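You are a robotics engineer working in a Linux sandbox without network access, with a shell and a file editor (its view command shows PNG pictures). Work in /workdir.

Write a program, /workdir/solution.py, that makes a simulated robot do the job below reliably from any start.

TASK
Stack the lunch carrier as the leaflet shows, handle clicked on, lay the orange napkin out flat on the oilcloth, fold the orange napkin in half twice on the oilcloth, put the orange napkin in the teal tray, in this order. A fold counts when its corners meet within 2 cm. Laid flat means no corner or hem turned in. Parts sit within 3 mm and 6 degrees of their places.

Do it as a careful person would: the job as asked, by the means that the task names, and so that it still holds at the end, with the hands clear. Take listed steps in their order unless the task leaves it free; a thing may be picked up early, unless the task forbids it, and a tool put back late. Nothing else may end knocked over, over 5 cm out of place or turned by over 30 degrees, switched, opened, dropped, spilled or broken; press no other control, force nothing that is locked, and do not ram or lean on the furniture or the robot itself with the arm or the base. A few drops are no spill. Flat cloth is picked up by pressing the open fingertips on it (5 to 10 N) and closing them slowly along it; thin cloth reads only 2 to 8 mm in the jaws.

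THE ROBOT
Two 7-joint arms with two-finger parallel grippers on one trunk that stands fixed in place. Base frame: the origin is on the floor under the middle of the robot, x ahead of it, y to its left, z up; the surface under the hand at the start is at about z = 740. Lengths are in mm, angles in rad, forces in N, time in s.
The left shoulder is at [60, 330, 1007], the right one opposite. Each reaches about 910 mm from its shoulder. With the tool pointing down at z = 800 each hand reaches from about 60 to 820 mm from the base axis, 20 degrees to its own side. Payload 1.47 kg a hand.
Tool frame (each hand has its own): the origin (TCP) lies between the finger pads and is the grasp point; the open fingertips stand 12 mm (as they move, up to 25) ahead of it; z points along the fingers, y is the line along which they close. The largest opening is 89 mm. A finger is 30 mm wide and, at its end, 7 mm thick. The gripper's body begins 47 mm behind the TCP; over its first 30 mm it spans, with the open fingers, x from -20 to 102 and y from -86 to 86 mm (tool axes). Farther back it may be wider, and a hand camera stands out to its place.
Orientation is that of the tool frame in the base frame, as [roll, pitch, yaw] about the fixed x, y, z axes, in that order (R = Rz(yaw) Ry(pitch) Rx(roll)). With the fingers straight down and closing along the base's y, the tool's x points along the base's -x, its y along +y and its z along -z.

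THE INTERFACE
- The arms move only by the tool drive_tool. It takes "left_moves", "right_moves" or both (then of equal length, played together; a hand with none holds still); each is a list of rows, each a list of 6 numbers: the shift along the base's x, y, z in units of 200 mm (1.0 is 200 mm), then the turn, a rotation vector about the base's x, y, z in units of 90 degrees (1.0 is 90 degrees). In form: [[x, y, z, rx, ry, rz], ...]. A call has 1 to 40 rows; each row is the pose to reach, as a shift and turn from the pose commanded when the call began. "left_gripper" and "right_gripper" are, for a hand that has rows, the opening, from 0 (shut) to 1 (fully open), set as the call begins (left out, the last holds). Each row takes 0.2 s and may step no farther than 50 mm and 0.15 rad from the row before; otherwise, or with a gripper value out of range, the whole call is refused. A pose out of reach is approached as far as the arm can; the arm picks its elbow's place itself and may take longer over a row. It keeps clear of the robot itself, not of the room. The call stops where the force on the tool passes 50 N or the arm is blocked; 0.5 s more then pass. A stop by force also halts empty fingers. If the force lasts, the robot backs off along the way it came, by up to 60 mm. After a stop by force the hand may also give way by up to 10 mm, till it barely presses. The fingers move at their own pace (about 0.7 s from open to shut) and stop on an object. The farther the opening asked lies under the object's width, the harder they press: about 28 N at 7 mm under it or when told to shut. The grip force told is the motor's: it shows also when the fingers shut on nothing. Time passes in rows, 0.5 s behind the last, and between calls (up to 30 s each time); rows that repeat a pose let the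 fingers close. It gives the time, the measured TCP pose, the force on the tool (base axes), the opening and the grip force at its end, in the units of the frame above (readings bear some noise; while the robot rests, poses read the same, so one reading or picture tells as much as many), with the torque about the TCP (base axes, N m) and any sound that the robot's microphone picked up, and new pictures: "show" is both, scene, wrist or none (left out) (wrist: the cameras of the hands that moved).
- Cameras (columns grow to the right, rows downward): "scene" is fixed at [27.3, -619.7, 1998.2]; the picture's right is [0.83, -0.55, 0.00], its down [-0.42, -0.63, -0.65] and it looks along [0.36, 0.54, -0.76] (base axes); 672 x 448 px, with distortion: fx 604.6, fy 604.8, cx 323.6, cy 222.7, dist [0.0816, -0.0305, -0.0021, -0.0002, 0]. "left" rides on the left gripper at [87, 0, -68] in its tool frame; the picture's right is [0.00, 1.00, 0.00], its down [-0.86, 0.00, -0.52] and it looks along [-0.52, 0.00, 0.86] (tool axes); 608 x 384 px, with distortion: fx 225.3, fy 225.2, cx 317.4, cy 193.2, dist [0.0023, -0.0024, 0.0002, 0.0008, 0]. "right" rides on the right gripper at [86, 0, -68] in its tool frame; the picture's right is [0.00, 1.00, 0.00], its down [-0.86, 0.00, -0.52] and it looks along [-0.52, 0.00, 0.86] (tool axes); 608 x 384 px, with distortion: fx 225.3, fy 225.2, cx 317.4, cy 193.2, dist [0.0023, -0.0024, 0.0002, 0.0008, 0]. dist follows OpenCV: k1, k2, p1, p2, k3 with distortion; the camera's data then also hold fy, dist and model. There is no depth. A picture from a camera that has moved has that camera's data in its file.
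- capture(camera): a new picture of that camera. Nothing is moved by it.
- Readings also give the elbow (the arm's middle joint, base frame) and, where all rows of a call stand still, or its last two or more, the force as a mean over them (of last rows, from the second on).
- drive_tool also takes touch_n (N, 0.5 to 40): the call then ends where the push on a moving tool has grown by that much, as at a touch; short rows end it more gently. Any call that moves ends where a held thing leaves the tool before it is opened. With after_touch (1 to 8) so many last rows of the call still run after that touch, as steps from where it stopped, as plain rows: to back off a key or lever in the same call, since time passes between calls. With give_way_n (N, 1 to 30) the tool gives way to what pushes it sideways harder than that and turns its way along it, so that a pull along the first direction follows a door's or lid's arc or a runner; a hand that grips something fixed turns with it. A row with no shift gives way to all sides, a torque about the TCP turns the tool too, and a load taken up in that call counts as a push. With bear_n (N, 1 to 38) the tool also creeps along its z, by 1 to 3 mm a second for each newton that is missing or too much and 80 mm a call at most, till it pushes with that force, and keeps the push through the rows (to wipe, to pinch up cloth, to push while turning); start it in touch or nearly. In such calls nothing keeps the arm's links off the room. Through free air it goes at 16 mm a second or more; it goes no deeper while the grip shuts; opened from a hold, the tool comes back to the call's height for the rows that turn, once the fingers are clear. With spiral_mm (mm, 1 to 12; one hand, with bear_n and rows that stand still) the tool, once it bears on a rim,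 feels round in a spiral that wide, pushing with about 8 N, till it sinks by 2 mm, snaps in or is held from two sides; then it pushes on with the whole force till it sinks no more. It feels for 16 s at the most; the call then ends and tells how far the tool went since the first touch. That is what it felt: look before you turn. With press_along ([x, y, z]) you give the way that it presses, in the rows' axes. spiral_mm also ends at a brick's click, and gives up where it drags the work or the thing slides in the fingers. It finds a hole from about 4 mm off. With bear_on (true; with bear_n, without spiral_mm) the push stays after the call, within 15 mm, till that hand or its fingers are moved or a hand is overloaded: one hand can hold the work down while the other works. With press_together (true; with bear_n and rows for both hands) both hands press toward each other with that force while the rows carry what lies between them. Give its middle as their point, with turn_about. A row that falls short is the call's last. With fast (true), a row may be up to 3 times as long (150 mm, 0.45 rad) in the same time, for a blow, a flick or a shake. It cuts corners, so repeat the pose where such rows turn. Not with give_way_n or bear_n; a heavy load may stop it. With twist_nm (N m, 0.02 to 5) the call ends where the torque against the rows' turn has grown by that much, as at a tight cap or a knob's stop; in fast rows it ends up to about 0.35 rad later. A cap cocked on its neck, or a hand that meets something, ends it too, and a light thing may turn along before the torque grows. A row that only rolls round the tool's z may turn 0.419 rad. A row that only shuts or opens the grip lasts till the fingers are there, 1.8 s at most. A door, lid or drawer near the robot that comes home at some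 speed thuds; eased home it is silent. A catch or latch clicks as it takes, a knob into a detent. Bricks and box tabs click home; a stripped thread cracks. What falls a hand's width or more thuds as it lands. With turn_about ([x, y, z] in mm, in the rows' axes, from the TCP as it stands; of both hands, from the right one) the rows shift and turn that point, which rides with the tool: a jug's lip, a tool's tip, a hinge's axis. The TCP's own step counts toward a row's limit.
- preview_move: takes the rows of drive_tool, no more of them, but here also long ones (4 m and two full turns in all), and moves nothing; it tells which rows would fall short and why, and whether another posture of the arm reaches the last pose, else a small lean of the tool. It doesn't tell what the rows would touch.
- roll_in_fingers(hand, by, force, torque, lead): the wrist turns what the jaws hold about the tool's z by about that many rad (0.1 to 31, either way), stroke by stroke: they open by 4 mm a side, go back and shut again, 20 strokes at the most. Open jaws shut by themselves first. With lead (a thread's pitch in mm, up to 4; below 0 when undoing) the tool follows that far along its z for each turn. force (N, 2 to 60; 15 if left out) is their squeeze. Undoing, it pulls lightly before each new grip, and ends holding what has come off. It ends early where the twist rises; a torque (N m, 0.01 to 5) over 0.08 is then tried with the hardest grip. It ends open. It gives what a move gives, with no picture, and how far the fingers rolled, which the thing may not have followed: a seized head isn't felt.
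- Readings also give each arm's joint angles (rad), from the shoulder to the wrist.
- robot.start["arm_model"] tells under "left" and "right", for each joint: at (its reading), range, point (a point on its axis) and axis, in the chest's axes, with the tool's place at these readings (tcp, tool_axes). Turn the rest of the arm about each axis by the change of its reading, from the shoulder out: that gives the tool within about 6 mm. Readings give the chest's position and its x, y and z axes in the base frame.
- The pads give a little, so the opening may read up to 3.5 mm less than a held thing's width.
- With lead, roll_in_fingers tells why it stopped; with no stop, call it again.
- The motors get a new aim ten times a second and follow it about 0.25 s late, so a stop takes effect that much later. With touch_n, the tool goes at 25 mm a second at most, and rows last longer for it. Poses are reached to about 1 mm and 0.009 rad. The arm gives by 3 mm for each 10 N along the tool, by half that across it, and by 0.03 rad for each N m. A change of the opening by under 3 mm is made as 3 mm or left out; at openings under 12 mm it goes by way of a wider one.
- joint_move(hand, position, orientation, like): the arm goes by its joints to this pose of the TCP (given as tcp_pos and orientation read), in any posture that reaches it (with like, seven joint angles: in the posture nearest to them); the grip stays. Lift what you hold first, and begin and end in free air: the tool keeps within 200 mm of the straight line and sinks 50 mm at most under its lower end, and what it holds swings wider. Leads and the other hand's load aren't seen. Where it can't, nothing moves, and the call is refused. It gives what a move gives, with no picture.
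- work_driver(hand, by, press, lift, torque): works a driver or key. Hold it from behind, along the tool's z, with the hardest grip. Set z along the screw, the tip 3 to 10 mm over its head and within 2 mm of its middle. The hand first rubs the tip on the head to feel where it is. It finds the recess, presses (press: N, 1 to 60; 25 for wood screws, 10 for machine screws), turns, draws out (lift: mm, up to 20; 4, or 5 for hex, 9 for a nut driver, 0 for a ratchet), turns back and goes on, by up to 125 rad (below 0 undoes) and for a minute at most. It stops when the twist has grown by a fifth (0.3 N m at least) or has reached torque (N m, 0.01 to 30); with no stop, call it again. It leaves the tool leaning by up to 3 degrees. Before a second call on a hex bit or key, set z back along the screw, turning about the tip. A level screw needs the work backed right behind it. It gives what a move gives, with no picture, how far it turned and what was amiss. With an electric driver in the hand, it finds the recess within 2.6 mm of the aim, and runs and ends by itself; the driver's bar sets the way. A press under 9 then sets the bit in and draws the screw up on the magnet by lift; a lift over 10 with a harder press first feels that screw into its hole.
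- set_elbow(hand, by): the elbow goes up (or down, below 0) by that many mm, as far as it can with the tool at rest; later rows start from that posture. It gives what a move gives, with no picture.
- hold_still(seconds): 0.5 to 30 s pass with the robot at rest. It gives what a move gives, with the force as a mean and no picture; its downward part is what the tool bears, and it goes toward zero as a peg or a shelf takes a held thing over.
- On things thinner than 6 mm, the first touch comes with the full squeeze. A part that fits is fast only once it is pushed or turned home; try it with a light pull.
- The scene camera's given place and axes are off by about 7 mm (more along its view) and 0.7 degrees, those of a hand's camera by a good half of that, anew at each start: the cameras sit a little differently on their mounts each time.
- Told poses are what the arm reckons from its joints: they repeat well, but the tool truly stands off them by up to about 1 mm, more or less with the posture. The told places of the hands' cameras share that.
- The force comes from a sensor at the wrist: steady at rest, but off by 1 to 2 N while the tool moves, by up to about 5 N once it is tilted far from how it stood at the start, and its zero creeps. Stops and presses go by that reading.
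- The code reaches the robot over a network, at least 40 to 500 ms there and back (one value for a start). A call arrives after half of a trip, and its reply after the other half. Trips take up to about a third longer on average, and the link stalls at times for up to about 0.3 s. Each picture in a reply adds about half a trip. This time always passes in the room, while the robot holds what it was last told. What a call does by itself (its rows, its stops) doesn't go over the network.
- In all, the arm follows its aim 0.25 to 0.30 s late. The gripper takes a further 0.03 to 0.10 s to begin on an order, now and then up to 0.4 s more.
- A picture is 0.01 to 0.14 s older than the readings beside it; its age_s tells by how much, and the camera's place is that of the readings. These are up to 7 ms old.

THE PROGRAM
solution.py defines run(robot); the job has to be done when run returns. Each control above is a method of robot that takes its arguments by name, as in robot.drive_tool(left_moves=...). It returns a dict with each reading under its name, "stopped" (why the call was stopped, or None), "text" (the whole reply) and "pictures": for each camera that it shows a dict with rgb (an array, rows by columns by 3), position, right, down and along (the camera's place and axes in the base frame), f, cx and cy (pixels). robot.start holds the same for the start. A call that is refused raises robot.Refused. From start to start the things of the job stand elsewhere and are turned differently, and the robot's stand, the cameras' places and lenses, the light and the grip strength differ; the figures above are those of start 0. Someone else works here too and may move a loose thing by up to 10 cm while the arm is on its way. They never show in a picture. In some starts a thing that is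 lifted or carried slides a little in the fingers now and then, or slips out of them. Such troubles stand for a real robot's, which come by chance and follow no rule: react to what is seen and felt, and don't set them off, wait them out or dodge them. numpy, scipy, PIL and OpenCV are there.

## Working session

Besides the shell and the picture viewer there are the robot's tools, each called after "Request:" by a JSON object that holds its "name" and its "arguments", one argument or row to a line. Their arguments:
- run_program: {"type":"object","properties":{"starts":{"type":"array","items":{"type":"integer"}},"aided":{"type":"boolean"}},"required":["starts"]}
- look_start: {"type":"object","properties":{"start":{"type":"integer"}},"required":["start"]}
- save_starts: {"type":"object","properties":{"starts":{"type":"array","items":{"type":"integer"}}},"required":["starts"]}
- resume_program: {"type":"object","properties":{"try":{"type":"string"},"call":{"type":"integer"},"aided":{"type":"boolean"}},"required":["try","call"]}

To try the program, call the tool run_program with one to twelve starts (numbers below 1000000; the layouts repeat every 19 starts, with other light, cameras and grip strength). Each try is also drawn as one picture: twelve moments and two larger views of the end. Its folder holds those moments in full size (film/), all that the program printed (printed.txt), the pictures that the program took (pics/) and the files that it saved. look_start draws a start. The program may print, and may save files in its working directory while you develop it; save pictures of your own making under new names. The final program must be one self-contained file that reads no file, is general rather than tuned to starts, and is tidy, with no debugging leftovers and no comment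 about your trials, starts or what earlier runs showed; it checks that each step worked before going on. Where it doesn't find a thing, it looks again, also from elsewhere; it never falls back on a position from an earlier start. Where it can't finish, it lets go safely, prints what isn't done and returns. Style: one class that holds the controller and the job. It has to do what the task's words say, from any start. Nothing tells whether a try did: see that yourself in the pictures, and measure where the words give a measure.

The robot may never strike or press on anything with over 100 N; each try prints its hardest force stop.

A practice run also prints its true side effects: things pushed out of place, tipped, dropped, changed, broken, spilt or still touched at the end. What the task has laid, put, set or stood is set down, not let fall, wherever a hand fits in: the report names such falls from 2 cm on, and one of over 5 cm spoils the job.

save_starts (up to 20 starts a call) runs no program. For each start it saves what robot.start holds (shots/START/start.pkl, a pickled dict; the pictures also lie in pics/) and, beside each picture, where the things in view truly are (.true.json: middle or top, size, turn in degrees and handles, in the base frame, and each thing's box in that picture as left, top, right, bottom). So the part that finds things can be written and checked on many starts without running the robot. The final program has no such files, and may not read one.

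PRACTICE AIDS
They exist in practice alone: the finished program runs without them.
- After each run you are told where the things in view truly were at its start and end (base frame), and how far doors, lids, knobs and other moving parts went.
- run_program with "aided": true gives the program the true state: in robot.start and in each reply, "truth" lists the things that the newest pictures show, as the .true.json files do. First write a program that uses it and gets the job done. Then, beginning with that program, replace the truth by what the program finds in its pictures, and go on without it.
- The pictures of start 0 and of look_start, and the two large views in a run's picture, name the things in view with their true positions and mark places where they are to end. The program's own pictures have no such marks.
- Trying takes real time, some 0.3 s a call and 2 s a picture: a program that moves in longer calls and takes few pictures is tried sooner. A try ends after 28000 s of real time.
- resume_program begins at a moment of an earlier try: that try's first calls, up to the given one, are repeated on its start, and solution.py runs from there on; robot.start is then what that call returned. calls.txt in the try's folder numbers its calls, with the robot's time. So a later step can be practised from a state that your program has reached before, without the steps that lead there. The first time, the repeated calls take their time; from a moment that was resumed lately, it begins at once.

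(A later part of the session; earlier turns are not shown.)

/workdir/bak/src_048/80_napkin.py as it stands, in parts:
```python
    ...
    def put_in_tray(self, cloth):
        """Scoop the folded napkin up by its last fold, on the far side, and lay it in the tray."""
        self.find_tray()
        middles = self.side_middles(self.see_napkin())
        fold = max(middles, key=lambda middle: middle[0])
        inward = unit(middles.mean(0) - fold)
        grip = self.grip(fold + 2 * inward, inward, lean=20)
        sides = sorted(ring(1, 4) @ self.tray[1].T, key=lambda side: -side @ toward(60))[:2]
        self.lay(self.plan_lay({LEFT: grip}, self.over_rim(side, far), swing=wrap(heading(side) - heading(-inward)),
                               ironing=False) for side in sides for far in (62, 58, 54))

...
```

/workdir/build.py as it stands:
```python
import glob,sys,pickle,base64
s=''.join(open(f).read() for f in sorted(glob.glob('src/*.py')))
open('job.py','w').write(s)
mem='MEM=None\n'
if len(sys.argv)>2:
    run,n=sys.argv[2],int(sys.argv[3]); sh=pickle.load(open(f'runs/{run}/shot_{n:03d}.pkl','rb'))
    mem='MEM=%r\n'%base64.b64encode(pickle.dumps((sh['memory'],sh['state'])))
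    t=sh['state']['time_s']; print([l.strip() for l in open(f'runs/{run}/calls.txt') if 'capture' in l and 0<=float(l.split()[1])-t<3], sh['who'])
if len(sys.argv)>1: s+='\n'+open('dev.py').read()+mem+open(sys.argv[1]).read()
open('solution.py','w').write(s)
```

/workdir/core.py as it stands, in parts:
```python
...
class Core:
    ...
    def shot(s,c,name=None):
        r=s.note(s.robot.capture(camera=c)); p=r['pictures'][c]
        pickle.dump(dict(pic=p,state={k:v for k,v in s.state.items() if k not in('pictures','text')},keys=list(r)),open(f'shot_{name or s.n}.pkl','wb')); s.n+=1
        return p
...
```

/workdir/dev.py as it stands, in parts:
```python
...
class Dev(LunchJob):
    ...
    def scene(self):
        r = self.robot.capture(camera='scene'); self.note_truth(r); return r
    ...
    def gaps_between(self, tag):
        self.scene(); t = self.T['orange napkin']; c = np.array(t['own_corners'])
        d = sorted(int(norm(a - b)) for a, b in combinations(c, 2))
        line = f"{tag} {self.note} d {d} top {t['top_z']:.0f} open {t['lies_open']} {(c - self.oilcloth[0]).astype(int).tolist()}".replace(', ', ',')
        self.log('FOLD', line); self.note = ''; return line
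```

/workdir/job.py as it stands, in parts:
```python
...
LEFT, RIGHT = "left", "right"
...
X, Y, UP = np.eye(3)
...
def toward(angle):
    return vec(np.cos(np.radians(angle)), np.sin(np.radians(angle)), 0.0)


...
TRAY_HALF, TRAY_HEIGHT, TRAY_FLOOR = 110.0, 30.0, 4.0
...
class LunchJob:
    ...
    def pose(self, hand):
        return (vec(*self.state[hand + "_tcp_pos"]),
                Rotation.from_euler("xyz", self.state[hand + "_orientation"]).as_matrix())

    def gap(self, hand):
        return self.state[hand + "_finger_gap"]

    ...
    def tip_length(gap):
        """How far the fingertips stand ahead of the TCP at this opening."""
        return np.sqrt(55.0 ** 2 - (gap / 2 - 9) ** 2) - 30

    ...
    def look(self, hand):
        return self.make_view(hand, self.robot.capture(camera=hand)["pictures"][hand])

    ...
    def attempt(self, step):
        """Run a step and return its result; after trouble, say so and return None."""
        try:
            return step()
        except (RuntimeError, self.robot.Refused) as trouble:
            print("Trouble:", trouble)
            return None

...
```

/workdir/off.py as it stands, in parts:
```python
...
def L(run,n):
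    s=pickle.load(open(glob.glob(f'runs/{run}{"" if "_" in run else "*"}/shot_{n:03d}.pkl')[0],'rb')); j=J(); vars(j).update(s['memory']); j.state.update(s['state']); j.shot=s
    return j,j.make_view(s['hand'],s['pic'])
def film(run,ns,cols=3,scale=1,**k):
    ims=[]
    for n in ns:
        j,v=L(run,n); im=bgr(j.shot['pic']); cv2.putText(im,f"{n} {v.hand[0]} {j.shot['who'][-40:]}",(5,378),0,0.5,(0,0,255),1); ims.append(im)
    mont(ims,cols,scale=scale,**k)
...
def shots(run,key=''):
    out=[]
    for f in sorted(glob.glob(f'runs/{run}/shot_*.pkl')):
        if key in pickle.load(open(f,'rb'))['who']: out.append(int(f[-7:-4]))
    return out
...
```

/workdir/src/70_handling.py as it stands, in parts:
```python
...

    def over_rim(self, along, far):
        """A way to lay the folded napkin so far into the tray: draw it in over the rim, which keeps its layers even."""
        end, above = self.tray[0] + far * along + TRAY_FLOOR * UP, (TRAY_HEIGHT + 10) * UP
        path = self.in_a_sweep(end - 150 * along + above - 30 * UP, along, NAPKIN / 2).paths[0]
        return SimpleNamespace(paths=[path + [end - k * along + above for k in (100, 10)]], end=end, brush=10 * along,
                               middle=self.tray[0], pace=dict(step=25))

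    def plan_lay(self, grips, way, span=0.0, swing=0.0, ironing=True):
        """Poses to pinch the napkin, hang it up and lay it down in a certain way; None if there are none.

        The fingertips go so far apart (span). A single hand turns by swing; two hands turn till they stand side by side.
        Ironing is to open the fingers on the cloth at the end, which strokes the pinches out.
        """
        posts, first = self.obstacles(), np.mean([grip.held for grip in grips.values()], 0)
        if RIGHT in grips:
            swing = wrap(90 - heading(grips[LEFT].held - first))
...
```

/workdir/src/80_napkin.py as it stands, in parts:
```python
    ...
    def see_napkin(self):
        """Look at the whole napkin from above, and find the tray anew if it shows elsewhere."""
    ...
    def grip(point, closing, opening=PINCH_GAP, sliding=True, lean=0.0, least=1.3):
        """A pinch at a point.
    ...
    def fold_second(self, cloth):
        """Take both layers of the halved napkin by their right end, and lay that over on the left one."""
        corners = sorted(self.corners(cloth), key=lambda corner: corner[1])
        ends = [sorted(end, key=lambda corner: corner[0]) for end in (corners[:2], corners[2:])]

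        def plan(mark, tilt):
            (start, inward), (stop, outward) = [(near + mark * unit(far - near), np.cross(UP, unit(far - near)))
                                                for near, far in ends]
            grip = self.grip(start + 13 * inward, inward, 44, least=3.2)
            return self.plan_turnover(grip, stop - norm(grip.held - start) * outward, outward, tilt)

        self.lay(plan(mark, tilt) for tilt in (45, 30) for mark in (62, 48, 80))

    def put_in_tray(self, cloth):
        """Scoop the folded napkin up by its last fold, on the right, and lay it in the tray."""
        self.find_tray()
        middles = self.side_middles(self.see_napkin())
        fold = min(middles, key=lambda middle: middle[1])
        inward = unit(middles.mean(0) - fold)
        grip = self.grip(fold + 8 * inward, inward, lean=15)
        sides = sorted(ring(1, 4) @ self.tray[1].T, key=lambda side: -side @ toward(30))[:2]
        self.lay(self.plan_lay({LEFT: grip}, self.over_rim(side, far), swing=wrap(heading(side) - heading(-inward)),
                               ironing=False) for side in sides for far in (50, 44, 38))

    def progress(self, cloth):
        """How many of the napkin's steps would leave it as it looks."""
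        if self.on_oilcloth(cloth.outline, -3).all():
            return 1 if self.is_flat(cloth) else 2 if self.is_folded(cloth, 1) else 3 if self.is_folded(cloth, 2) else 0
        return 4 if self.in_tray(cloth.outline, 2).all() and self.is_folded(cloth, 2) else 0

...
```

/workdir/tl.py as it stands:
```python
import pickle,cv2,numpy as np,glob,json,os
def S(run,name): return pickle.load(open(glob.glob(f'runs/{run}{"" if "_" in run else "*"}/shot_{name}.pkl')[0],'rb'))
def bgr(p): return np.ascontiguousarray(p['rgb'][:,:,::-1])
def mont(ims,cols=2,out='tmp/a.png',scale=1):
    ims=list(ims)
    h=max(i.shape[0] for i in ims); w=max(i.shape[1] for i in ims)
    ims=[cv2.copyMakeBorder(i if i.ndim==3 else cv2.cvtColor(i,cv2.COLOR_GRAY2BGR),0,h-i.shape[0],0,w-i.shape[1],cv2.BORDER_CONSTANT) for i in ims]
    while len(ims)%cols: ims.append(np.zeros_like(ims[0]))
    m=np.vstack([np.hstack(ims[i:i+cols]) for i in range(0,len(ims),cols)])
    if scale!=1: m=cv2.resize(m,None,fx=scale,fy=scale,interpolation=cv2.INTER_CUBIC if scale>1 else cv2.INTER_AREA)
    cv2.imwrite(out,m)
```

View /workdir/tmp/a.png

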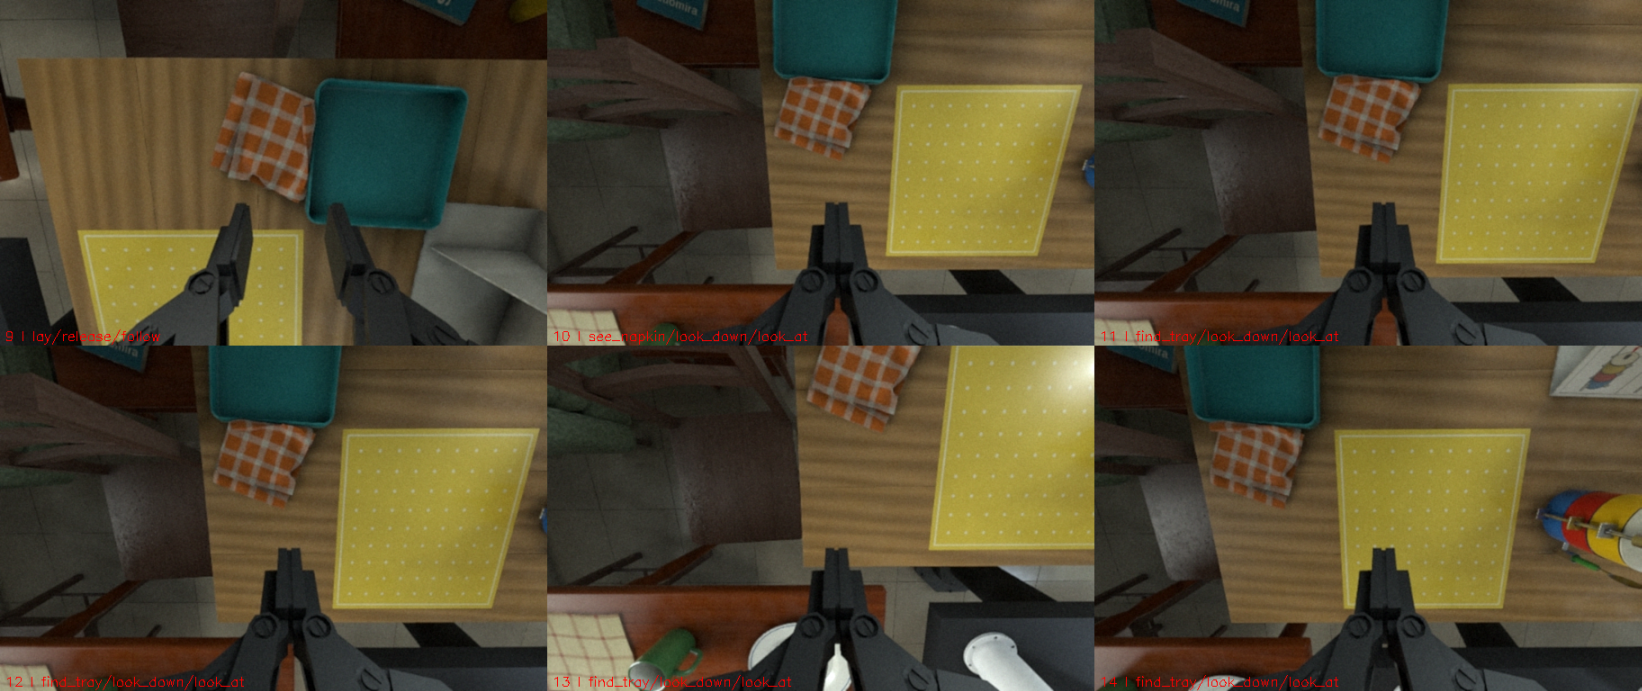

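```bash
cd /workdir && J=1 ./lg 053_start41 | tail -42 | head -26 | cut -c1-190; python -c "
from off import *
r='053_start41'
film(r,[5,6,7],cols=3,scale=0.9)
for n in range(3,10):
    j,v=L(r,n); print(n,[(t['name'],t.get('centre'),t.get('size')) for t in j.shot['truth'] if 'tray' in t['name']])
"
```

```text
[520] FOLD f2 l4.5/0 d [3,3,5,17,20,20] top 759 open 0.26 [[-76,152,18],[-74,163,1],[-77,164,2],[-78,164,5]]
[523] look_at/travel l 9 [426.9 399.1 1099.6] F [0.1 0.4 0.2] gap 0.0 j [-1. -0.7 0.5 2.3 0.5 1.3 -0.6]
[523] LOOK 001 left see_napkin/look_down/look_at
[525] rearrange left [-1. -0.7 0.5 2.3 0.5 1.3 -0.6] [-0. -0.6 -0.1 2.3 -0. 1.2 -0.1]
[528] look_at/travel l 9 [602.1 640. 1074.4] F [-0.1 0.3 0.1] gap 0.0 j [-0.2 0.3 -0.5 1.4 0.3 1.2 -0.7]
[528] LOOK 002 left find_tray/look_down/look_at
[530] rearrange left [-0.2 0.3 -0.5 1.4 0.3 1.2 -0.7] [-0.6 0.3 0. 1.4 0.2 1.2 -0.6]
[532] look_at/travel l 9 [445.9 400. 1099.5] F [0. 0. 0.1] gap 0.0 j [-0.4 -0.5 0.2 2.2 0.2 1.1 -0.3]
[532] LOOK 003 left see_napkin/look_down/look_at
[536] follow/follow_steps l 13 [532.3 324.5 784.9] F [0.4 0.2 -0.1] gap 40.0 j [-0.4 0.4 0.5 2.2 -0.7 0.7 0.5]
[536] LOOK 004 left lay/touch_down/follow
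[538] lay/touch_down l 3 [531.7 324. 769.7] F [0. 0.4 0.9] gap 40.0 {'touch_n': 3} STOP the force on the tool changed by as much as was asked; the j [-0.3 0.4 0.5 2.2 -0.7 0.7 0.6]
[539] rub/press l 2 [532.4 322.2 768.6] F [-2.1 -1.7 6.3] gap 40.3 {'bear_n': 6, 'press_along': [0, 0, -1]} j [-0.3 0.4 0.5 2.2 -0.7 0.7 0.6]
[540] rub/press l 2 [533.6 326.6 768.9] F [-2. -4.4 9. ] gap 27.2 {'bear_n': 6, 'press_along': [0, 0, -1]} j [-0.4 0.4 0.4 2.2 -0.7 0.7 0.6]
[542] rub/press l 2 [534.4 335.7 767.9] F [0. -1.6 5.8] gap 14.3 {'bear_n': 6, 'press_along': [0, 0, -1]} j [-0.4 0.4 0.4 2.2 -0.7 0.7 0.6]
[543] rub/press l 2 [534.9 343.3 766.9] F [0.4 -1.5 5.4] gap 5.9 {'bear_n': 6, 'press_along': [0, 0, -1]} j [-0.4 0.4 0.4 2.2 -0.7 0.7 0.5]
[549] follow/follow_steps l 27 [383.3 637.6 967.3] F [0.2 0.1 -0.4] gap 2.5 j [-0.8 -0.2 0.1 2.2 -0.1 0.9 0.9]
[549] LOOK 005 left lay/carry/follow
[554] follow/follow_steps l 20 [730.7 632.8 811.6] F [-1.2 0.5 -0.6] gap 2.5 j [-0.4 1.1 0.2 0.9 -0.5 1.1 1.4]
[554] LOOK 006 left lay/carry/follow
[556] follow/follow_steps l 5 [743.4 635.4 797.8] F [-7.5 -0.5 22.1] gap 2.5 j [-0.4 1.2 0.2 0.7 -0.5 1.1 1.4]
[556] LOOK 007 left lay/carry/follow
[559] follow/follow_steps l 2 [743.3 635.3 797.5] F [0.2 0.1 -0.4] gap 44.5 j [-0.4 1.2 0.1 0.7 -0.5 1.1 1.4]
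[559] LOOK 008 left lay/release/follow
[561] follow/follow_steps l 5 [707.9 618.1 983.8] F [0.1 0.6 -0.2] gap 44.5 j [-0.4 0.9 0.1 0.8 -0.5 1.4 1.3]
[561] LOOK 009 left lay/release/follow
3 [('lunch tray', None, [212.0, 212.0])]
4 [('lunch tray', None, [212.0, 212.0])]
5 [('lunch tray', None, [212.0, 212.0])]
6 [('lunch tray', None, [212.0, 212.0]), ('teal tray', [841.0, 637.0, 755.0], [220.0, 220.0, 30.0])]
7 [('lunch tray', None, [212.0, 212.0]), ('teal tray', [855.0, 639.0, 755.0], [220.0, 220.0, 30.0])]
8 [('lunch tray', None, [212.0, 212.0]), ('teal tray', [856.0, 639.0, 755.0], [220.0, 220.0, 30.0])]
9 [('lunch tray', None, [212.0, 212.0]), ('teal tray', [856.0, 639.0, 755.0], [220.0, 220.0, 30.0])]
```

View /workdir/tmp/a.png

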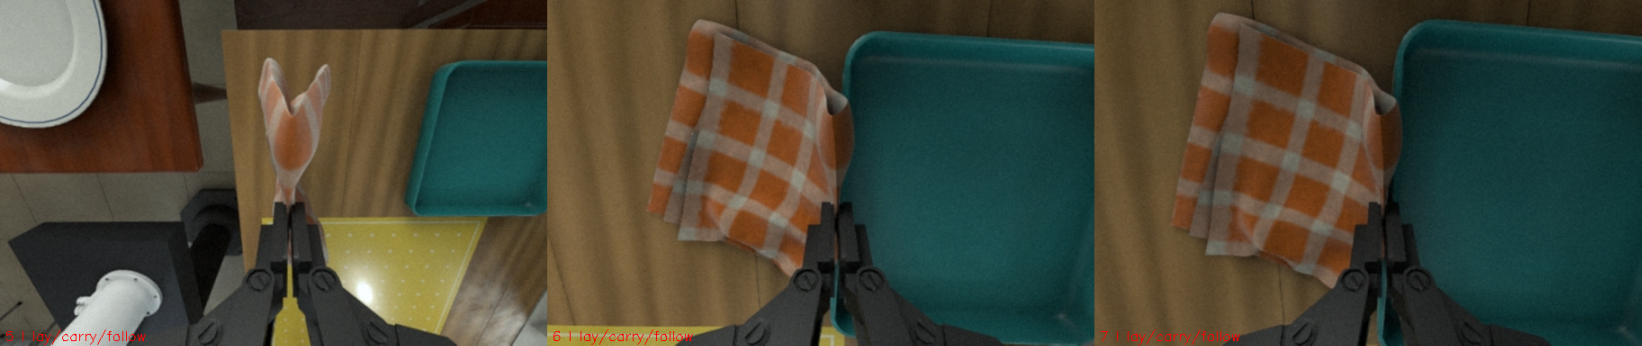

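```bash
cd /workdir && python - <<'EOF'
p='src/70_handling.py'; s=open(p).read()
a=s.index("    def over_rim(self"); b=s.index("    def plan_lay(self")
s=s[:a]+'''    def over_rim(self, along, far):
        """A way to lay the folded napkin so far into the tray: its lower end trails over the rim, which keeps it shut."""
        end = self.tray[0] + far * along + TRAY_FLOOR * UP
        path = [end - back * along + rise * UP for back, rise in ((235, 175), (205, 140), (150, 105), (75, 65), (10, 30))]
        return SimpleNamespace(paths=[path], end=end, brush=10 * along, middle=self.tray[0], pace=dict(step=25))

'''+s[b:]
open(p,'w').write(s)
EOF
sed -i 's/for mark in (62, 48, 80))/for mark in (90, 75, 62))/; s/for far in (50, 44, 38))/for far in (56, 50, 44))/' src/80_napkin.py
cat > x_c3.py <<'EOF'
def run(robot):
    j=Dev(robot)
    fs=j.follow_steps
    def follow(steps,**o):
        for part in ([[s] for s in steps] if j.watch and o.get('step')==25 else [steps]):
            r=fs(part,**o)
            if j.watch:
                j.scene(); c=np.array(j.T['orange napkin']['own_corners']); p=j.pose(LEFT); tip=p[0]+j.tip_length(0)*p[1][:,2]
                print((c-j.oilcloth[0]).round().astype(int).tolist(),'tip',(tip-j.oilcloth[0]).round(),j.gap(LEFT),j.T['lunch tray']['top']); j.look(LEFT)
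        return r
    j.follow_steps=follow; j.watch=False
    j.attempt(lambda:j.fold_second(j.see_napkin())); print(j.gaps_between('f2')); j.watch=True
    c=j.see_napkin(); print(j.progress(c))
    j.attempt(lambda:j.put_in_tray(c)); print(j.gaps_between('tray')); c=j.see_napkin(); print(j.progress(c))
EOF
python build.py x_c3.py 048_start41 45
```

```text
['289 493.3 s capture'] see_napkin/look_down/look_at
```

Request:
{"name": "resume_program", "arguments": {
  "try": "048_start41",
  "call": 289,
  "aided": true
}}

```text
start 41: the program ran to its end; ended at 567 s after 62 calls; force stops 0; side effects: none; picture: runs/054_start41/film.png
truly, at the start (base frame, mm): lunch carrier middle [553.0, 26.0, 835.0], turned -94.0 degrees; red lunch pot middle [391.0, 54.0, 767.0], turned -91.0 degrees; yellow lunch pot middle [702.0, 20.0, 767.0], turned -90.0 degrees; carrier lid middle [470.0, -132.0, 754.0], turned -90.0 degrees; lunch spoon middle [637.0, -163.0, 746.0], turned 90.0 degrees; carrier handle middle [678.0, -116.0, 755.0], turned 4.0 degrees; orange napkin middle [420.0, 675.0, 764.0], its own corners [[457.0, 668.0, 740.0], [424.0, 562.0, 741.0], [458.0, 679.0, 787.0], [386.0, 810.0, 743.0]], 20% lying open; oilcloth top [540.0, 320.0, 740.0], turned -90.0 degrees; lunch tray top [690.0, 640.0, 744.0], turned -90.0 degrees; red stave middle [568.0, -267.0, 814.0], turned -90.0 degrees; blue stave middle [614.0, -267.0, 814.0], turned -90.0 degrees; teal tray middle [690.0, 640.0, 755.0], turned -90.0 degrees; white stave middle [660.0, -267.0, 814.0], turned -90.0 degrees; blue stave middle [568.0, -345.0, 814.0], turned -90.0 degrees
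truly, at the end (base frame, mm): lunch carrier middle [552.0, 26.0, 835.0], turned -95.0 degrees; red lunch pot middle [569.0, 26.0, 815.0], turned -95.0 degrees; yellow lunch pot middle [570.0, 26.0, 863.0], turned -95.0 degrees; carrier lid middle [571.0, 26.0, 898.0], turned 15.0 degrees; lunch spoon middle [489.0, 31.0, 819.0], turned -95.0 degrees; carrier handle middle [569.0, 25.0, 932.0], turned 85.0 degrees; orange napkin middle [683.0, 652.0, 747.0], its own corners [[614.0, 583.0, 749.0], [584.0, 600.0, 745.0], [584.0, 593.0, 747.0], [609.0, 588.0, 746.0]], 28% lying open; oilcloth top [540.0, 320.0, 740.0], turned -90.0 degrees; lunch tray top [690.0, 640.0, 744.0], turned -90.0 degrees; white stave middle [568.0, -423.0, 814.0], turned -90.0 degrees; blue stave middle [568.0, -345.0, 814.0], turned -90.0 degrees; tension hoop middle [444.0, -333.0, 748.0], turned -60.0 degrees; drum base middle [544.0, -595.0, 840.0], turned -90.0 degrees; blue stave middle [660.0, -423.0, 814.0], turned -90.0 degrees; red stave middle [568.0, -267.0, 814.0], turned -90.0 degrees; red stave middle [660.0, -345.0, 814.0], turned -90.0 degrees
f2  l5.9/0 d [2,3,3,6,6,7] top 756 open 0.26 [[-74,160,7],[-74,163,1],[-77,165,2],[-74,165,3]]
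3
[[-75, 160, 7], [-75, 163, 1], [-78, 165, 2], [-75, 165, 3]] tip [-6. 13. 21.] 40.0 [690.0, 640.0, 744.0]
[[-52, 278, 38], [-30, 297, 5], [-33, 286, 1], [-38, 281, 29]] tip [-29. 318. 180.] 4.8 [690.0, 640.0, 744.0]
[[-34, 287, 4], [-30, 299, 1], [-30, 286, 1], [-33, 286, 1]] tip [  1. 318. 146.] 4.8 [690.0, 640.0, 744.0]
[[-30, 280, 1], [-30, 299, 0], [-34, 286, 1], [-36, 287, 2]] tip [ 57. 319. 114.] 4.8 [690.0, 640.0, 744.0]
[[7, 260, 23], [-11, 281, 1], [-14, 272, 1], [3, 266, 14]] tip [132. 320.  75.] 4.8 [690.0, 640.0, 744.0]
[[70, 265, 10], [44, 284, 18], [44, 277, 21], [64, 270, 9]] tip [197. 321.  41.] 4.8 [690.0, 640.0, 744.0]
[[74, 263, 9], [44, 280, 5], [44, 273, 8], [69, 268, 6]] tip [206. 322.  16.] 4.8 [690.0, 640.0, 744.0]
[[74, 263, 9], [44, 280, 5], [44, 273, 7], [69, 268, 6]] tip [206. 321.  16.] 44.0 [690.0, 640.0, 744.0]
[[74, 263, 9], [44, 280, 5], [44, 273, 7], [69, 268, 6]] tip [180. 311. 243.] 44.0 [690.0, 640.0, 744.0]
tray  l5.9/14 d [7,7,25,27,31,34] top 761 open 0.28 [[74,263,9],[44,280,5],[44,273,7],[69,268,6]]
0
```

```bash
cd /workdir && python -c "
from off import *
r='054_start41'; ns=shots(r); print(ns)
film(r,[4,5,6,7,8,9,10,11,12],cols=3,scale=0.8)"
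```

```text
[0, 1, 2, 3, 4, 5, 6, 7, 8, 9, 10, 11, 12, 13]
```

View /workdir/tmp/a.png

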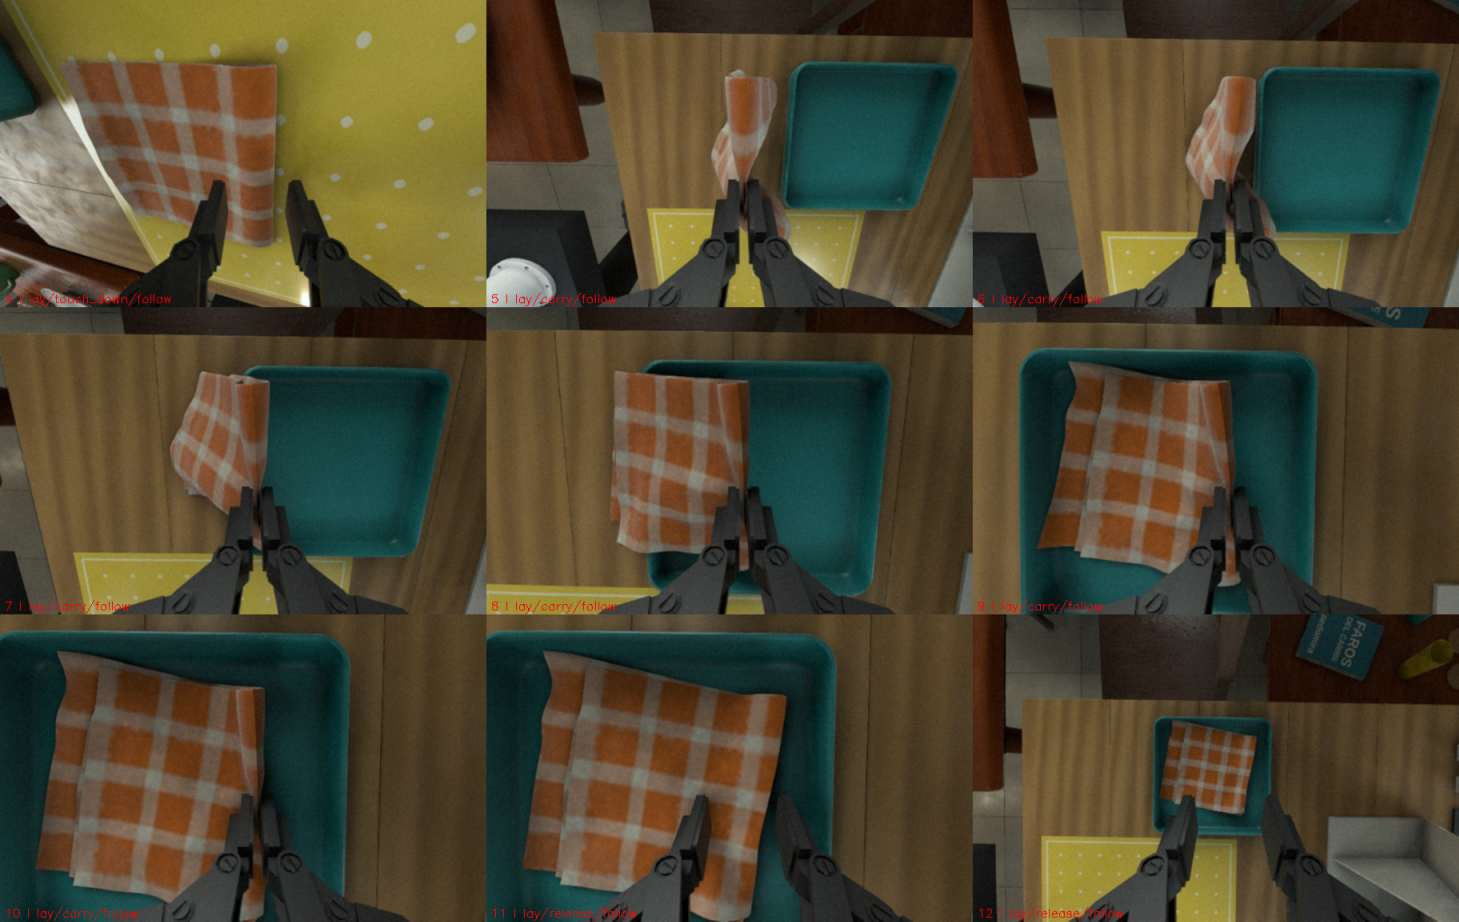

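```bash
cd /workdir && python - <<'EOF'
p='src/80_napkin.py'; s=open(p).read()
s=s.replace("grip = self.grip(fold + 8 * inward, inward, lean=15)","grip = self.grip(fold + 14 * inward, np.cross(UP, inward), 36, sliding=False)")
s=s.replace("for far in (56, 50, 44))","for far in (72, 66, 60))")
open(p,'w').write(s)
EOF
python build.py x_c3.py 048_start41 45
```

```text
['289 493.3 s capture'] see_napkin/look_down/look_at
```

Request:
{"name": "resume_program", "arguments": {
  "try": "048_start41",
  "call": 289,
  "aided": true
}}

```text
start 41: the program ran to its end; ended at 576 s after 63 calls; force stops 0; side effects: none; picture: runs/055_start41/film.png
truly, at the start (base frame, mm): lunch carrier middle [553.0, 26.0, 835.0], turned -94.0 degrees; red lunch pot middle [391.0, 54.0, 767.0], turned -91.0 degrees; yellow lunch pot middle [702.0, 20.0, 767.0], turned -90.0 degrees; carrier lid middle [470.0, -132.0, 754.0], turned -90.0 degrees; lunch spoon middle [637.0, -163.0, 746.0], turned 90.0 degrees; carrier handle middle [678.0, -116.0, 755.0], turned 4.0 degrees; orange napkin middle [420.0, 675.0, 764.0], its own corners [[457.0, 668.0, 740.0], [424.0, 562.0, 741.0], [458.0, 679.0, 787.0], [386.0, 810.0, 743.0]], 20% lying open; oilcloth top [540.0, 320.0, 740.0], turned -90.0 degrees; lunch tray top [690.0, 640.0, 744.0], turned -90.0 degrees; red stave middle [568.0, -267.0, 814.0], turned -90.0 degrees; blue stave middle [614.0, -267.0, 814.0], turned -90.0 degrees; teal tray middle [690.0, 640.0, 755.0], turned -90.0 degrees; white stave middle [660.0, -267.0, 814.0], turned -90.0 degrees; blue stave middle [568.0, -345.0, 814.0], turned -90.0 degrees
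truly, at the end (base frame, mm): lunch carrier middle [552.0, 26.0, 835.0], turned -95.0 degrees; red lunch pot middle [569.0, 26.0, 815.0], turned -95.0 degrees; yellow lunch pot middle [570.0, 26.0, 863.0], turned -95.0 degrees; carrier lid middle [571.0, 26.0, 898.0], turned 15.0 degrees; lunch spoon middle [489.0, 31.0, 819.0], turned -95.0 degrees; carrier handle middle [569.0, 25.0, 932.0], turned 85.0 degrees; orange napkin middle [668.0, 630.0, 758.0], its own corners [[687.0, 538.0, 745.0], [621.0, 589.0, 745.0], [546.0, 602.0, 741.0], [538.0, 705.0, 784.0]], 29% lying open; oilcloth top [540.0, 320.0, 740.0], turned -90.0 degrees; lunch tray top [690.0, 640.0, 744.0], turned -90.0 degrees; white stave middle [568.0, -423.0, 814.0], turned -90.0 degrees; blue stave middle [568.0, -345.0, 814.0], turned -90.0 degrees; tension hoop middle [444.0, -333.0, 748.0], turned -60.0 degrees; drum base middle [544.0, -595.0, 840.0], turned -90.0 degrees; blue stave middle [660.0, -423.0, 814.0], turned -90.0 degrees; red stave middle [568.0, -267.0, 814.0], turned -90.0 degrees; red stave middle [660.0, -345.0, 814.0], turned -90.0 degrees
f2  l4.8/0 d [2,3,3,9,9,10] top 758 open 0.26 [[-74,160,10],[-74,163,1],[-77,165,2],[-75,166,2]]
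3
[[-75, 160, 10], [-75, 163, 1], [-78, 165, 2], [-76, 166, 2]] tip [-6. 19. 22.] 36.1 [690.0, 640.0, 744.0]
[[-17, 243, 80], [-38, 251, 21], [-38, 216, 1], [-44, 235, 1]] tip [-13. 320. 177.] 1.7 [690.0, 640.0, 744.0]
[[21, 251, 44], [-37, 259, 12], [-38, 217, 1], [-47, 237, 1]] tip [ 17. 319. 145.] 1.7 [690.0, 640.0, 744.0]
[[38, 251, 12], [-35, 270, 21], [-43, 223, 1], [-62, 256, 1]] tip [ 72. 320. 112.] 1.7 [690.0, 640.0, 744.0]
[[80, 241, 5], [21, 253, 30], [-44, 245, 1], [-63, 305, 1]] tip [147. 320.  72.] 1.7 [690.0, 640.0, 744.0]
[[146, 220, 5], [76, 269, 5], [-2, 279, 1], [-7, 385, 23]] tip [211. 319.  38.] 1.7 [690.0, 640.0, 744.0]
[[154, 219, 5], [82, 270, 5], [5, 280, 1], [-2, 385, 43]] tip [221. 320.  14.] 1.7 [690.0, 640.0, 744.0]
[[147, 217, 5], [81, 269, 5], [5, 281, 1], [-2, 385, 44]] tip [221. 320.  14.] 39.5 [690.0, 640.0, 744.0]
[[147, 218, 5], [81, 269, 5], [6, 282, 1], [-2, 385, 44]] tip [196. 308. 241.] 39.5 [690.0, 640.0, 744.0]
tray  l3.9/1 d [76,83,111,147,154,227] top 801 open 0.29 [[147,218,5],[81,269,5],[6,282,1],[-1,385,44]]
0
```

```bash
cd /workdir && python -c "
from off import *
r='055_start41'; ns=shots(r); print(ns)
film(r,[5,6,7,8,9,10,11,12,13],cols=3,scale=0.8)"
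```

```text
[0, 1, 2, 3, 4, 5, 6, 7, 8, 9, 10, 11, 12, 13]
```

View /workdir/tmp/a.png

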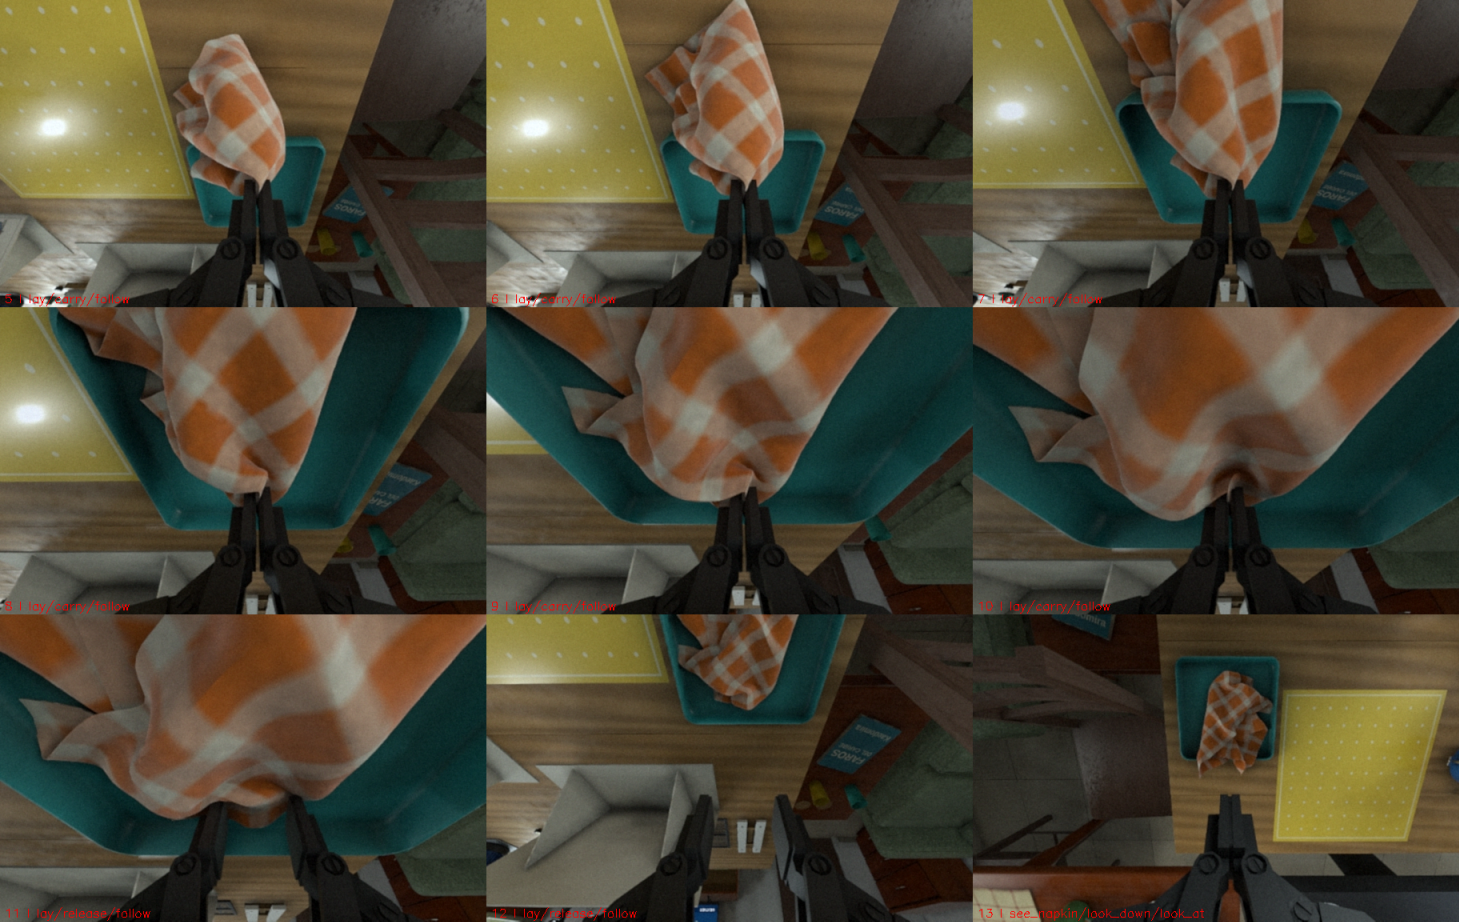

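```bash
cd /workdir && python - <<'EOF'
p='src/80_napkin.py'; s=open(p).read()
s=s.replace("fold = min(middles, key=lambda middle: middle[1])","fold = max(middles, key=lambda middle: middle[1])")
s=s.replace("grip = self.grip(fold + 14 * inward, np.cross(UP, inward), 36, sliding=False)","grip = self.grip(fold + 17 * inward, inward, 50, lean=5)")
s=s.replace("for far in (72, 66, 60))","for far in (44, 38, 32))").replace("-side @ toward(30)","-side @ toward(60)")
open(p,'w').write(s)
EOF
python build.py x_c3.py 048_start41 45
```

```text
['289 493.3 s capture'] see_napkin/look_down/look_at
```

Request:
{"name": "resume_program", "arguments": {
  "try": "048_start41",
  "call": 289,
  "aided": true
}}

```text
start 41: the program ran to its end; ended at 563 s after 62 calls; force stops 0; side effects: none; picture: runs/056_start41/film.png
truly, at the start (base frame, mm): lunch carrier middle [553.0, 26.0, 835.0], turned -94.0 degrees; red lunch pot middle [391.0, 54.0, 767.0], turned -91.0 degrees; yellow lunch pot middle [702.0, 20.0, 767.0], turned -90.0 degrees; carrier lid middle [470.0, -132.0, 754.0], turned -90.0 degrees; lunch spoon middle [637.0, -163.0, 746.0], turned 90.0 degrees; carrier handle middle [678.0, -116.0, 755.0], turned 4.0 degrees; orange napkin middle [420.0, 675.0, 764.0], its own corners [[457.0, 668.0, 740.0], [424.0, 562.0, 741.0], [458.0, 679.0, 787.0], [386.0, 810.0, 743.0]], 20% lying open; oilcloth top [540.0, 320.0, 740.0], turned -90.0 degrees; lunch tray top [690.0, 640.0, 744.0], turned -90.0 degrees; red stave middle [568.0, -267.0, 814.0], turned -90.0 degrees; blue stave middle [614.0, -267.0, 814.0], turned -90.0 degrees; teal tray middle [690.0, 640.0, 755.0], turned -90.0 degrees; white stave middle [660.0, -267.0,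 814.0], turned -90.0 degrees; blue stave middle [568.0, -345.0, 814.0], turned -90.0 degrees
truly, at the end (base frame, mm): lunch carrier middle [552.0, 26.0, 835.0], turned -95.0 degrees; red lunch pot middle [569.0, 26.0, 815.0], turned -95.0 degrees; yellow lunch pot middle [570.0, 26.0, 863.0], turned -95.0 degrees; carrier lid middle [571.0, 26.0, 898.0], turned 15.0 degrees; lunch spoon middle [489.0, 31.0, 819.0], turned -95.0 degrees; carrier handle middle [569.0, 25.0, 932.0], turned 85.0 degrees; orange napkin middle [688.0, 622.0, 753.0], its own corners [[611.0, 708.0, 748.0], [655.0, 537.0, 763.0], [616.0, 716.0, 745.0], [614.0, 715.0, 745.0]], 28% lying open; oilcloth top [540.0, 320.0, 740.0], turned -90.0 degrees; lunch tray top [690.0, 640.0, 744.0], turned -90.0 degrees; white stave middle [568.0, -423.0, 814.0], turned -90.0 degrees; blue stave middle [568.0, -345.0, 814.0], turned -90.0 degrees; tension hoop middle [444.0, -333.0, 748.0], turned -60.0 degrees; drum base middle [544.0, -595.0, 840.0], turned -90.0 degrees; blue stave middle [660.0, -423.0, 814.0], turned -90.0 degrees; red stave middle [568.0, -267.0, 814.0], turned -90.0 degrees; red stave middle [660.0, -345.0, 814.0], turned -90.0 degrees
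f2  l4.5/1 d [3,4,4,8,8,8] top 756 open 0.26 [[-73,160,9],[-74,161,1],[-77,162,2],[-74,165,2]]
3
[[-74, 160, 9], [-75, 161, 1], [-78, 162, 2], [-75, 165, 2]] tip [  2. 142.  21.] 50.4 [690.0, 640.0, 744.0]
[[83, 161, 190], [113, 147, 12], [124, 177, 174], [87, 168, 189]] tip [149. 128. 177.] 3.1 [690.0, 640.0, 744.0]
[[87, 196, 156], [107, 157, 9], [126, 208, 141], [89, 201, 156]] tip [150. 159. 145.] 3.1 [690.0, 640.0, 744.0]
[[96, 250, 108], [107, 157, 5], [122, 262, 100], [106, 261, 101]] tip [150. 214. 110.] 3.1 [690.0, 640.0, 744.0]
[[88, 316, 66], [113, 163, 14], [92, 325, 55], [85, 322, 63]] tip [150. 289.  70.] 3.1 [690.0, 640.0, 744.0]
[[82, 380, 38], [114, 217, 24], [89, 391, 23], [80, 386, 36]] tip [150. 354.  35.] 3.1 [690.0, 640.0, 744.0]
[[73, 381, 27], [115, 217, 22], [81, 394, 5], [76, 391, 21]] tip [150. 364.  10.] 3.1 [690.0, 640.0, 744.0]
[[71, 388, 8], [115, 217, 23], [76, 396, 5], [74, 395, 5]] tip [150. 364.  10.] 53.5 [690.0, 640.0, 744.0]
[[71, 388, 8], [115, 217, 23], [76, 396, 5], [74, 395, 5]] tip [121. 348. 240.] 53.5 [690.0, 640.0, 744.0]
tray  l3.1/5 d [2,8,9,177,183,184] top 786 open 0.28 [[71,388,8],[115,217,23],[76,396,5],[74,395,5]]
0
```

```bash
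cd /workdir && ./lg 056_start41 | grep rub | tail -6 | cut -c1-70; python -c "
from off import *
r='056_start41'; ns=shots(r); print(ns)
film(r,[4,5,7,9,11,13],cols=3,scale=0.8)"
```

```text
[505] rub/press l 2 [545.3 201.2 766.2] F [0.3 -1.5 6.7] gap 4.5 {'bea
[537] rub/press l 2 [542.5 465.7 764.9] F [-1.6 0.6 4.9] gap 50.7 {'be
[538] rub/press l 2 [543.3 462.4 766.3] F [-0.5 4.1 6.5] gap 36.4 {'be
[539] rub/press l 2 [543. 455.3 766.6] F [0.3 3.4 6.8] gap 24.4 {'bear
[540] rub/press l 2 [542.6 447.4 766.6] F [0.8 2.2 6.8] gap 11.2 {'bea
[542] rub/press l 2 [542.2 441.3 766.6] F [0.1 1.6 6.5] gap 3.1 {'bear
[0, 1, 2, 3, 4, 5, 6, 7, 8, 9, 10, 11, 12, 13]
```

View /workdir/tmp/a.png

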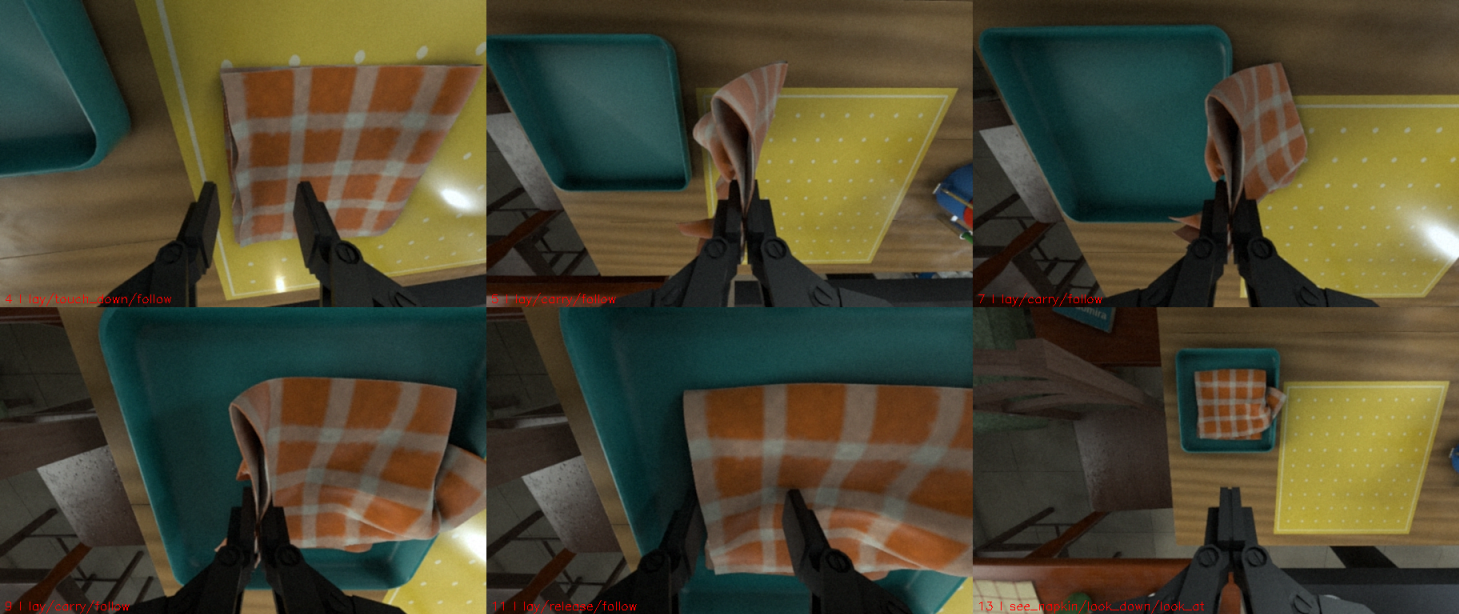

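```bash
cd /workdir && python - <<'EOF'
p='src/80_napkin.py'; s=open(p).read()
s=s.replace("fold = max(middles, key=lambda middle: middle[1])","fold = min(middles, key=lambda middle: middle[1])")
s=s.replace("grip = self.grip(fold + 17 * inward, inward, 50, lean=5)","grip = self.grip(fold + 11 * inward, inward, 44)")
s=s.replace("for far in (44, 38, 32))","for far in (52, 46, 40))").replace("-side @ toward(60)","-side @ toward(30)")
open(p,'w').write(s)
EOF
python build.py x_c3.py 048_start41 45
```

```text
['289 493.3 s capture'] see_napkin/look_down/look_at
```

Request:
{"name": "resume_program", "arguments": {
  "try": "048_start41",
  "call": 289,
  "aided": true
}}

```text
start 41: the program ran to its end; ended at 568 s after 62 calls; force stops 0; side effects: none; picture: runs/057_start41/film.png
truly, at the start (base frame, mm): lunch carrier middle [553.0, 26.0, 835.0], turned -94.0 degrees; red lunch pot middle [391.0, 54.0, 767.0], turned -91.0 degrees; yellow lunch pot middle [702.0, 20.0, 767.0], turned -90.0 degrees; carrier lid middle [470.0, -132.0, 754.0], turned -90.0 degrees; lunch spoon middle [637.0, -163.0, 746.0], turned 90.0 degrees; carrier handle middle [678.0, -116.0, 755.0], turned 4.0 degrees; orange napkin middle [420.0, 675.0, 764.0], its own corners [[457.0, 668.0, 740.0], [424.0, 562.0, 741.0], [458.0, 679.0, 787.0], [386.0, 810.0, 743.0]], 20% lying open; oilcloth top [540.0, 320.0, 740.0], turned -90.0 degrees; lunch tray top [690.0, 640.0, 744.0], turned -90.0 degrees; red stave middle [568.0, -267.0, 814.0], turned -90.0 degrees; blue stave middle [614.0, -267.0, 814.0], turned -90.0 degrees; teal tray middle [690.0, 640.0, 755.0], turned -90.0 degrees; white stave middle [660.0, -267.0, 814.0], turned -90.0 degrees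; blue stave middle [568.0, -345.0, 814.0], turned -90.0 degrees
truly, at the end (base frame, mm): lunch carrier middle [552.0, 26.0, 835.0], turned -95.0 degrees; red lunch pot middle [569.0, 26.0, 815.0], turned -95.0 degrees; yellow lunch pot middle [570.0, 26.0, 863.0], turned -95.0 degrees; carrier lid middle [571.0, 26.0, 898.0], turned 15.0 degrees; lunch spoon middle [489.0, 31.0, 819.0], turned -95.0 degrees; carrier handle middle [569.0, 25.0, 932.0], turned 85.0 degrees; orange napkin middle [670.0, 658.0, 749.0], its own corners [[608.0, 572.0, 746.0], [584.0, 593.0, 751.0], [584.0, 608.0, 767.0], [584.0, 628.0, 764.0]], 28% lying open; oilcloth top [540.0, 320.0, 740.0], turned -90.0 degrees; lunch tray top [690.0, 640.0, 744.0], turned -90.0 degrees; white stave middle [568.0, -423.0, 814.0], turned -90.0 degrees; blue stave middle [568.0, -345.0, 814.0], turned -90.0 degrees; tension hoop middle [444.0, -333.0, 748.0], turned -60.0 degrees; drum base middle [544.0, -595.0, 840.0], turned -90.0 degrees; blue stave middle [660.0, -423.0, 814.0], turned -90.0 degrees; red stave middle [568.0, -267.0, 814.0], turned -90.0 degrees; red stave middle [660.0, -345.0, 814.0], turned -90.0 degrees
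f2  l5.9/1 d [1,3,3,8,9,9] top 756 open 0.26 [[-75,158,10],[-74,162,1],[-77,163,2],[-76,163,3]]
3
[[-76, 158, 10], [-75, 162, 1], [-78, 163, 2], [-77, 163, 3]] tip [-7. 16. 21.] 43.1 [690.0, 640.0, 744.0]
[[-42, 288, 37], [-13, 292, 8], [-46, 307, 1], [-64, 325, 15]] tip [-34. 322. 179.] 2.0 [690.0, 640.0, 744.0]
[[-15, 295, 3], [-12, 289, 1], [-50, 305, 2], [-59, 331, 1]] tip [ -3. 321. 147.] 2.0 [690.0, 640.0, 744.0]
[[-18, 283, 1], [-17, 286, 1], [-55, 306, 1], [-56, 328, 2]] tip [ 52. 321. 112.] 2.0 [690.0, 640.0, 744.0]
[[3, 267, 18], [-6, 279, 1], [-27, 302, 1], [-19, 317, 2]] tip [127. 320.  73.] 2.0 [690.0, 640.0, 744.0]
[[64, 261, 8], [44, 277, 21], [44, 298, 35], [45, 316, 29]] tip [192. 321.  40.] 2.0 [690.0, 640.0, 744.0]
[[76, 253, 6], [44, 273, 10], [44, 289, 27], [45, 307, 21]] tip [202. 321.  15.] 2.0 [690.0, 640.0, 744.0]
[[65, 253, 6], [44, 273, 11], [44, 288, 27], [44, 308, 25]] tip [202. 322.  14.] 47.6 [690.0, 640.0, 744.0]
[[68, 252, 6], [44, 273, 11], [44, 288, 27], [44, 308, 24]] tip [173. 308. 243.] 47.6 [690.0, 640.0, 744.0]
tray  l4.8/0 d [20,21,32,37,48,63] top 769 open 0.28 [[68,252,6],[44,273,11],[44,288,27],[44,308,24]]
0
```

```bash
cd /workdir && ./lg 057_start41 | grep rub | tail -5 | cut -c1-70; python -c "
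from off import *
r='057_start41'; ns=shots(r); print(ns)
film(r,[4,5,7,9,11,13],cols=3,scale=0.8)"
```

```text
[505] rub/press l 2 [545.1 200.7 766.3] F [0.2 -1.4 6.2] gap 5.9 {'bea
[538] rub/press l 2 [534.4 336. 765.5] F [-0.5 0.4 5.1] gap 43.7 {'bea
[539] rub/press l 2 [535.2 342.3 767. ] F [-0.1 0.1 7.2] gap 27.2 {'be
[540] rub/press l 2 [535.7 348.8 767.6] F [-0.7 -1.4 8. ] gap 13.2 {'b
[541] rub/press l 2 [535.7 356.2 767.2] F [0.5 -1.3 5.1] gap 4.8 {'bea
[0, 1, 2, 3, 4, 5, 6, 7, 8, 9, 10, 11, 12, 13]
```

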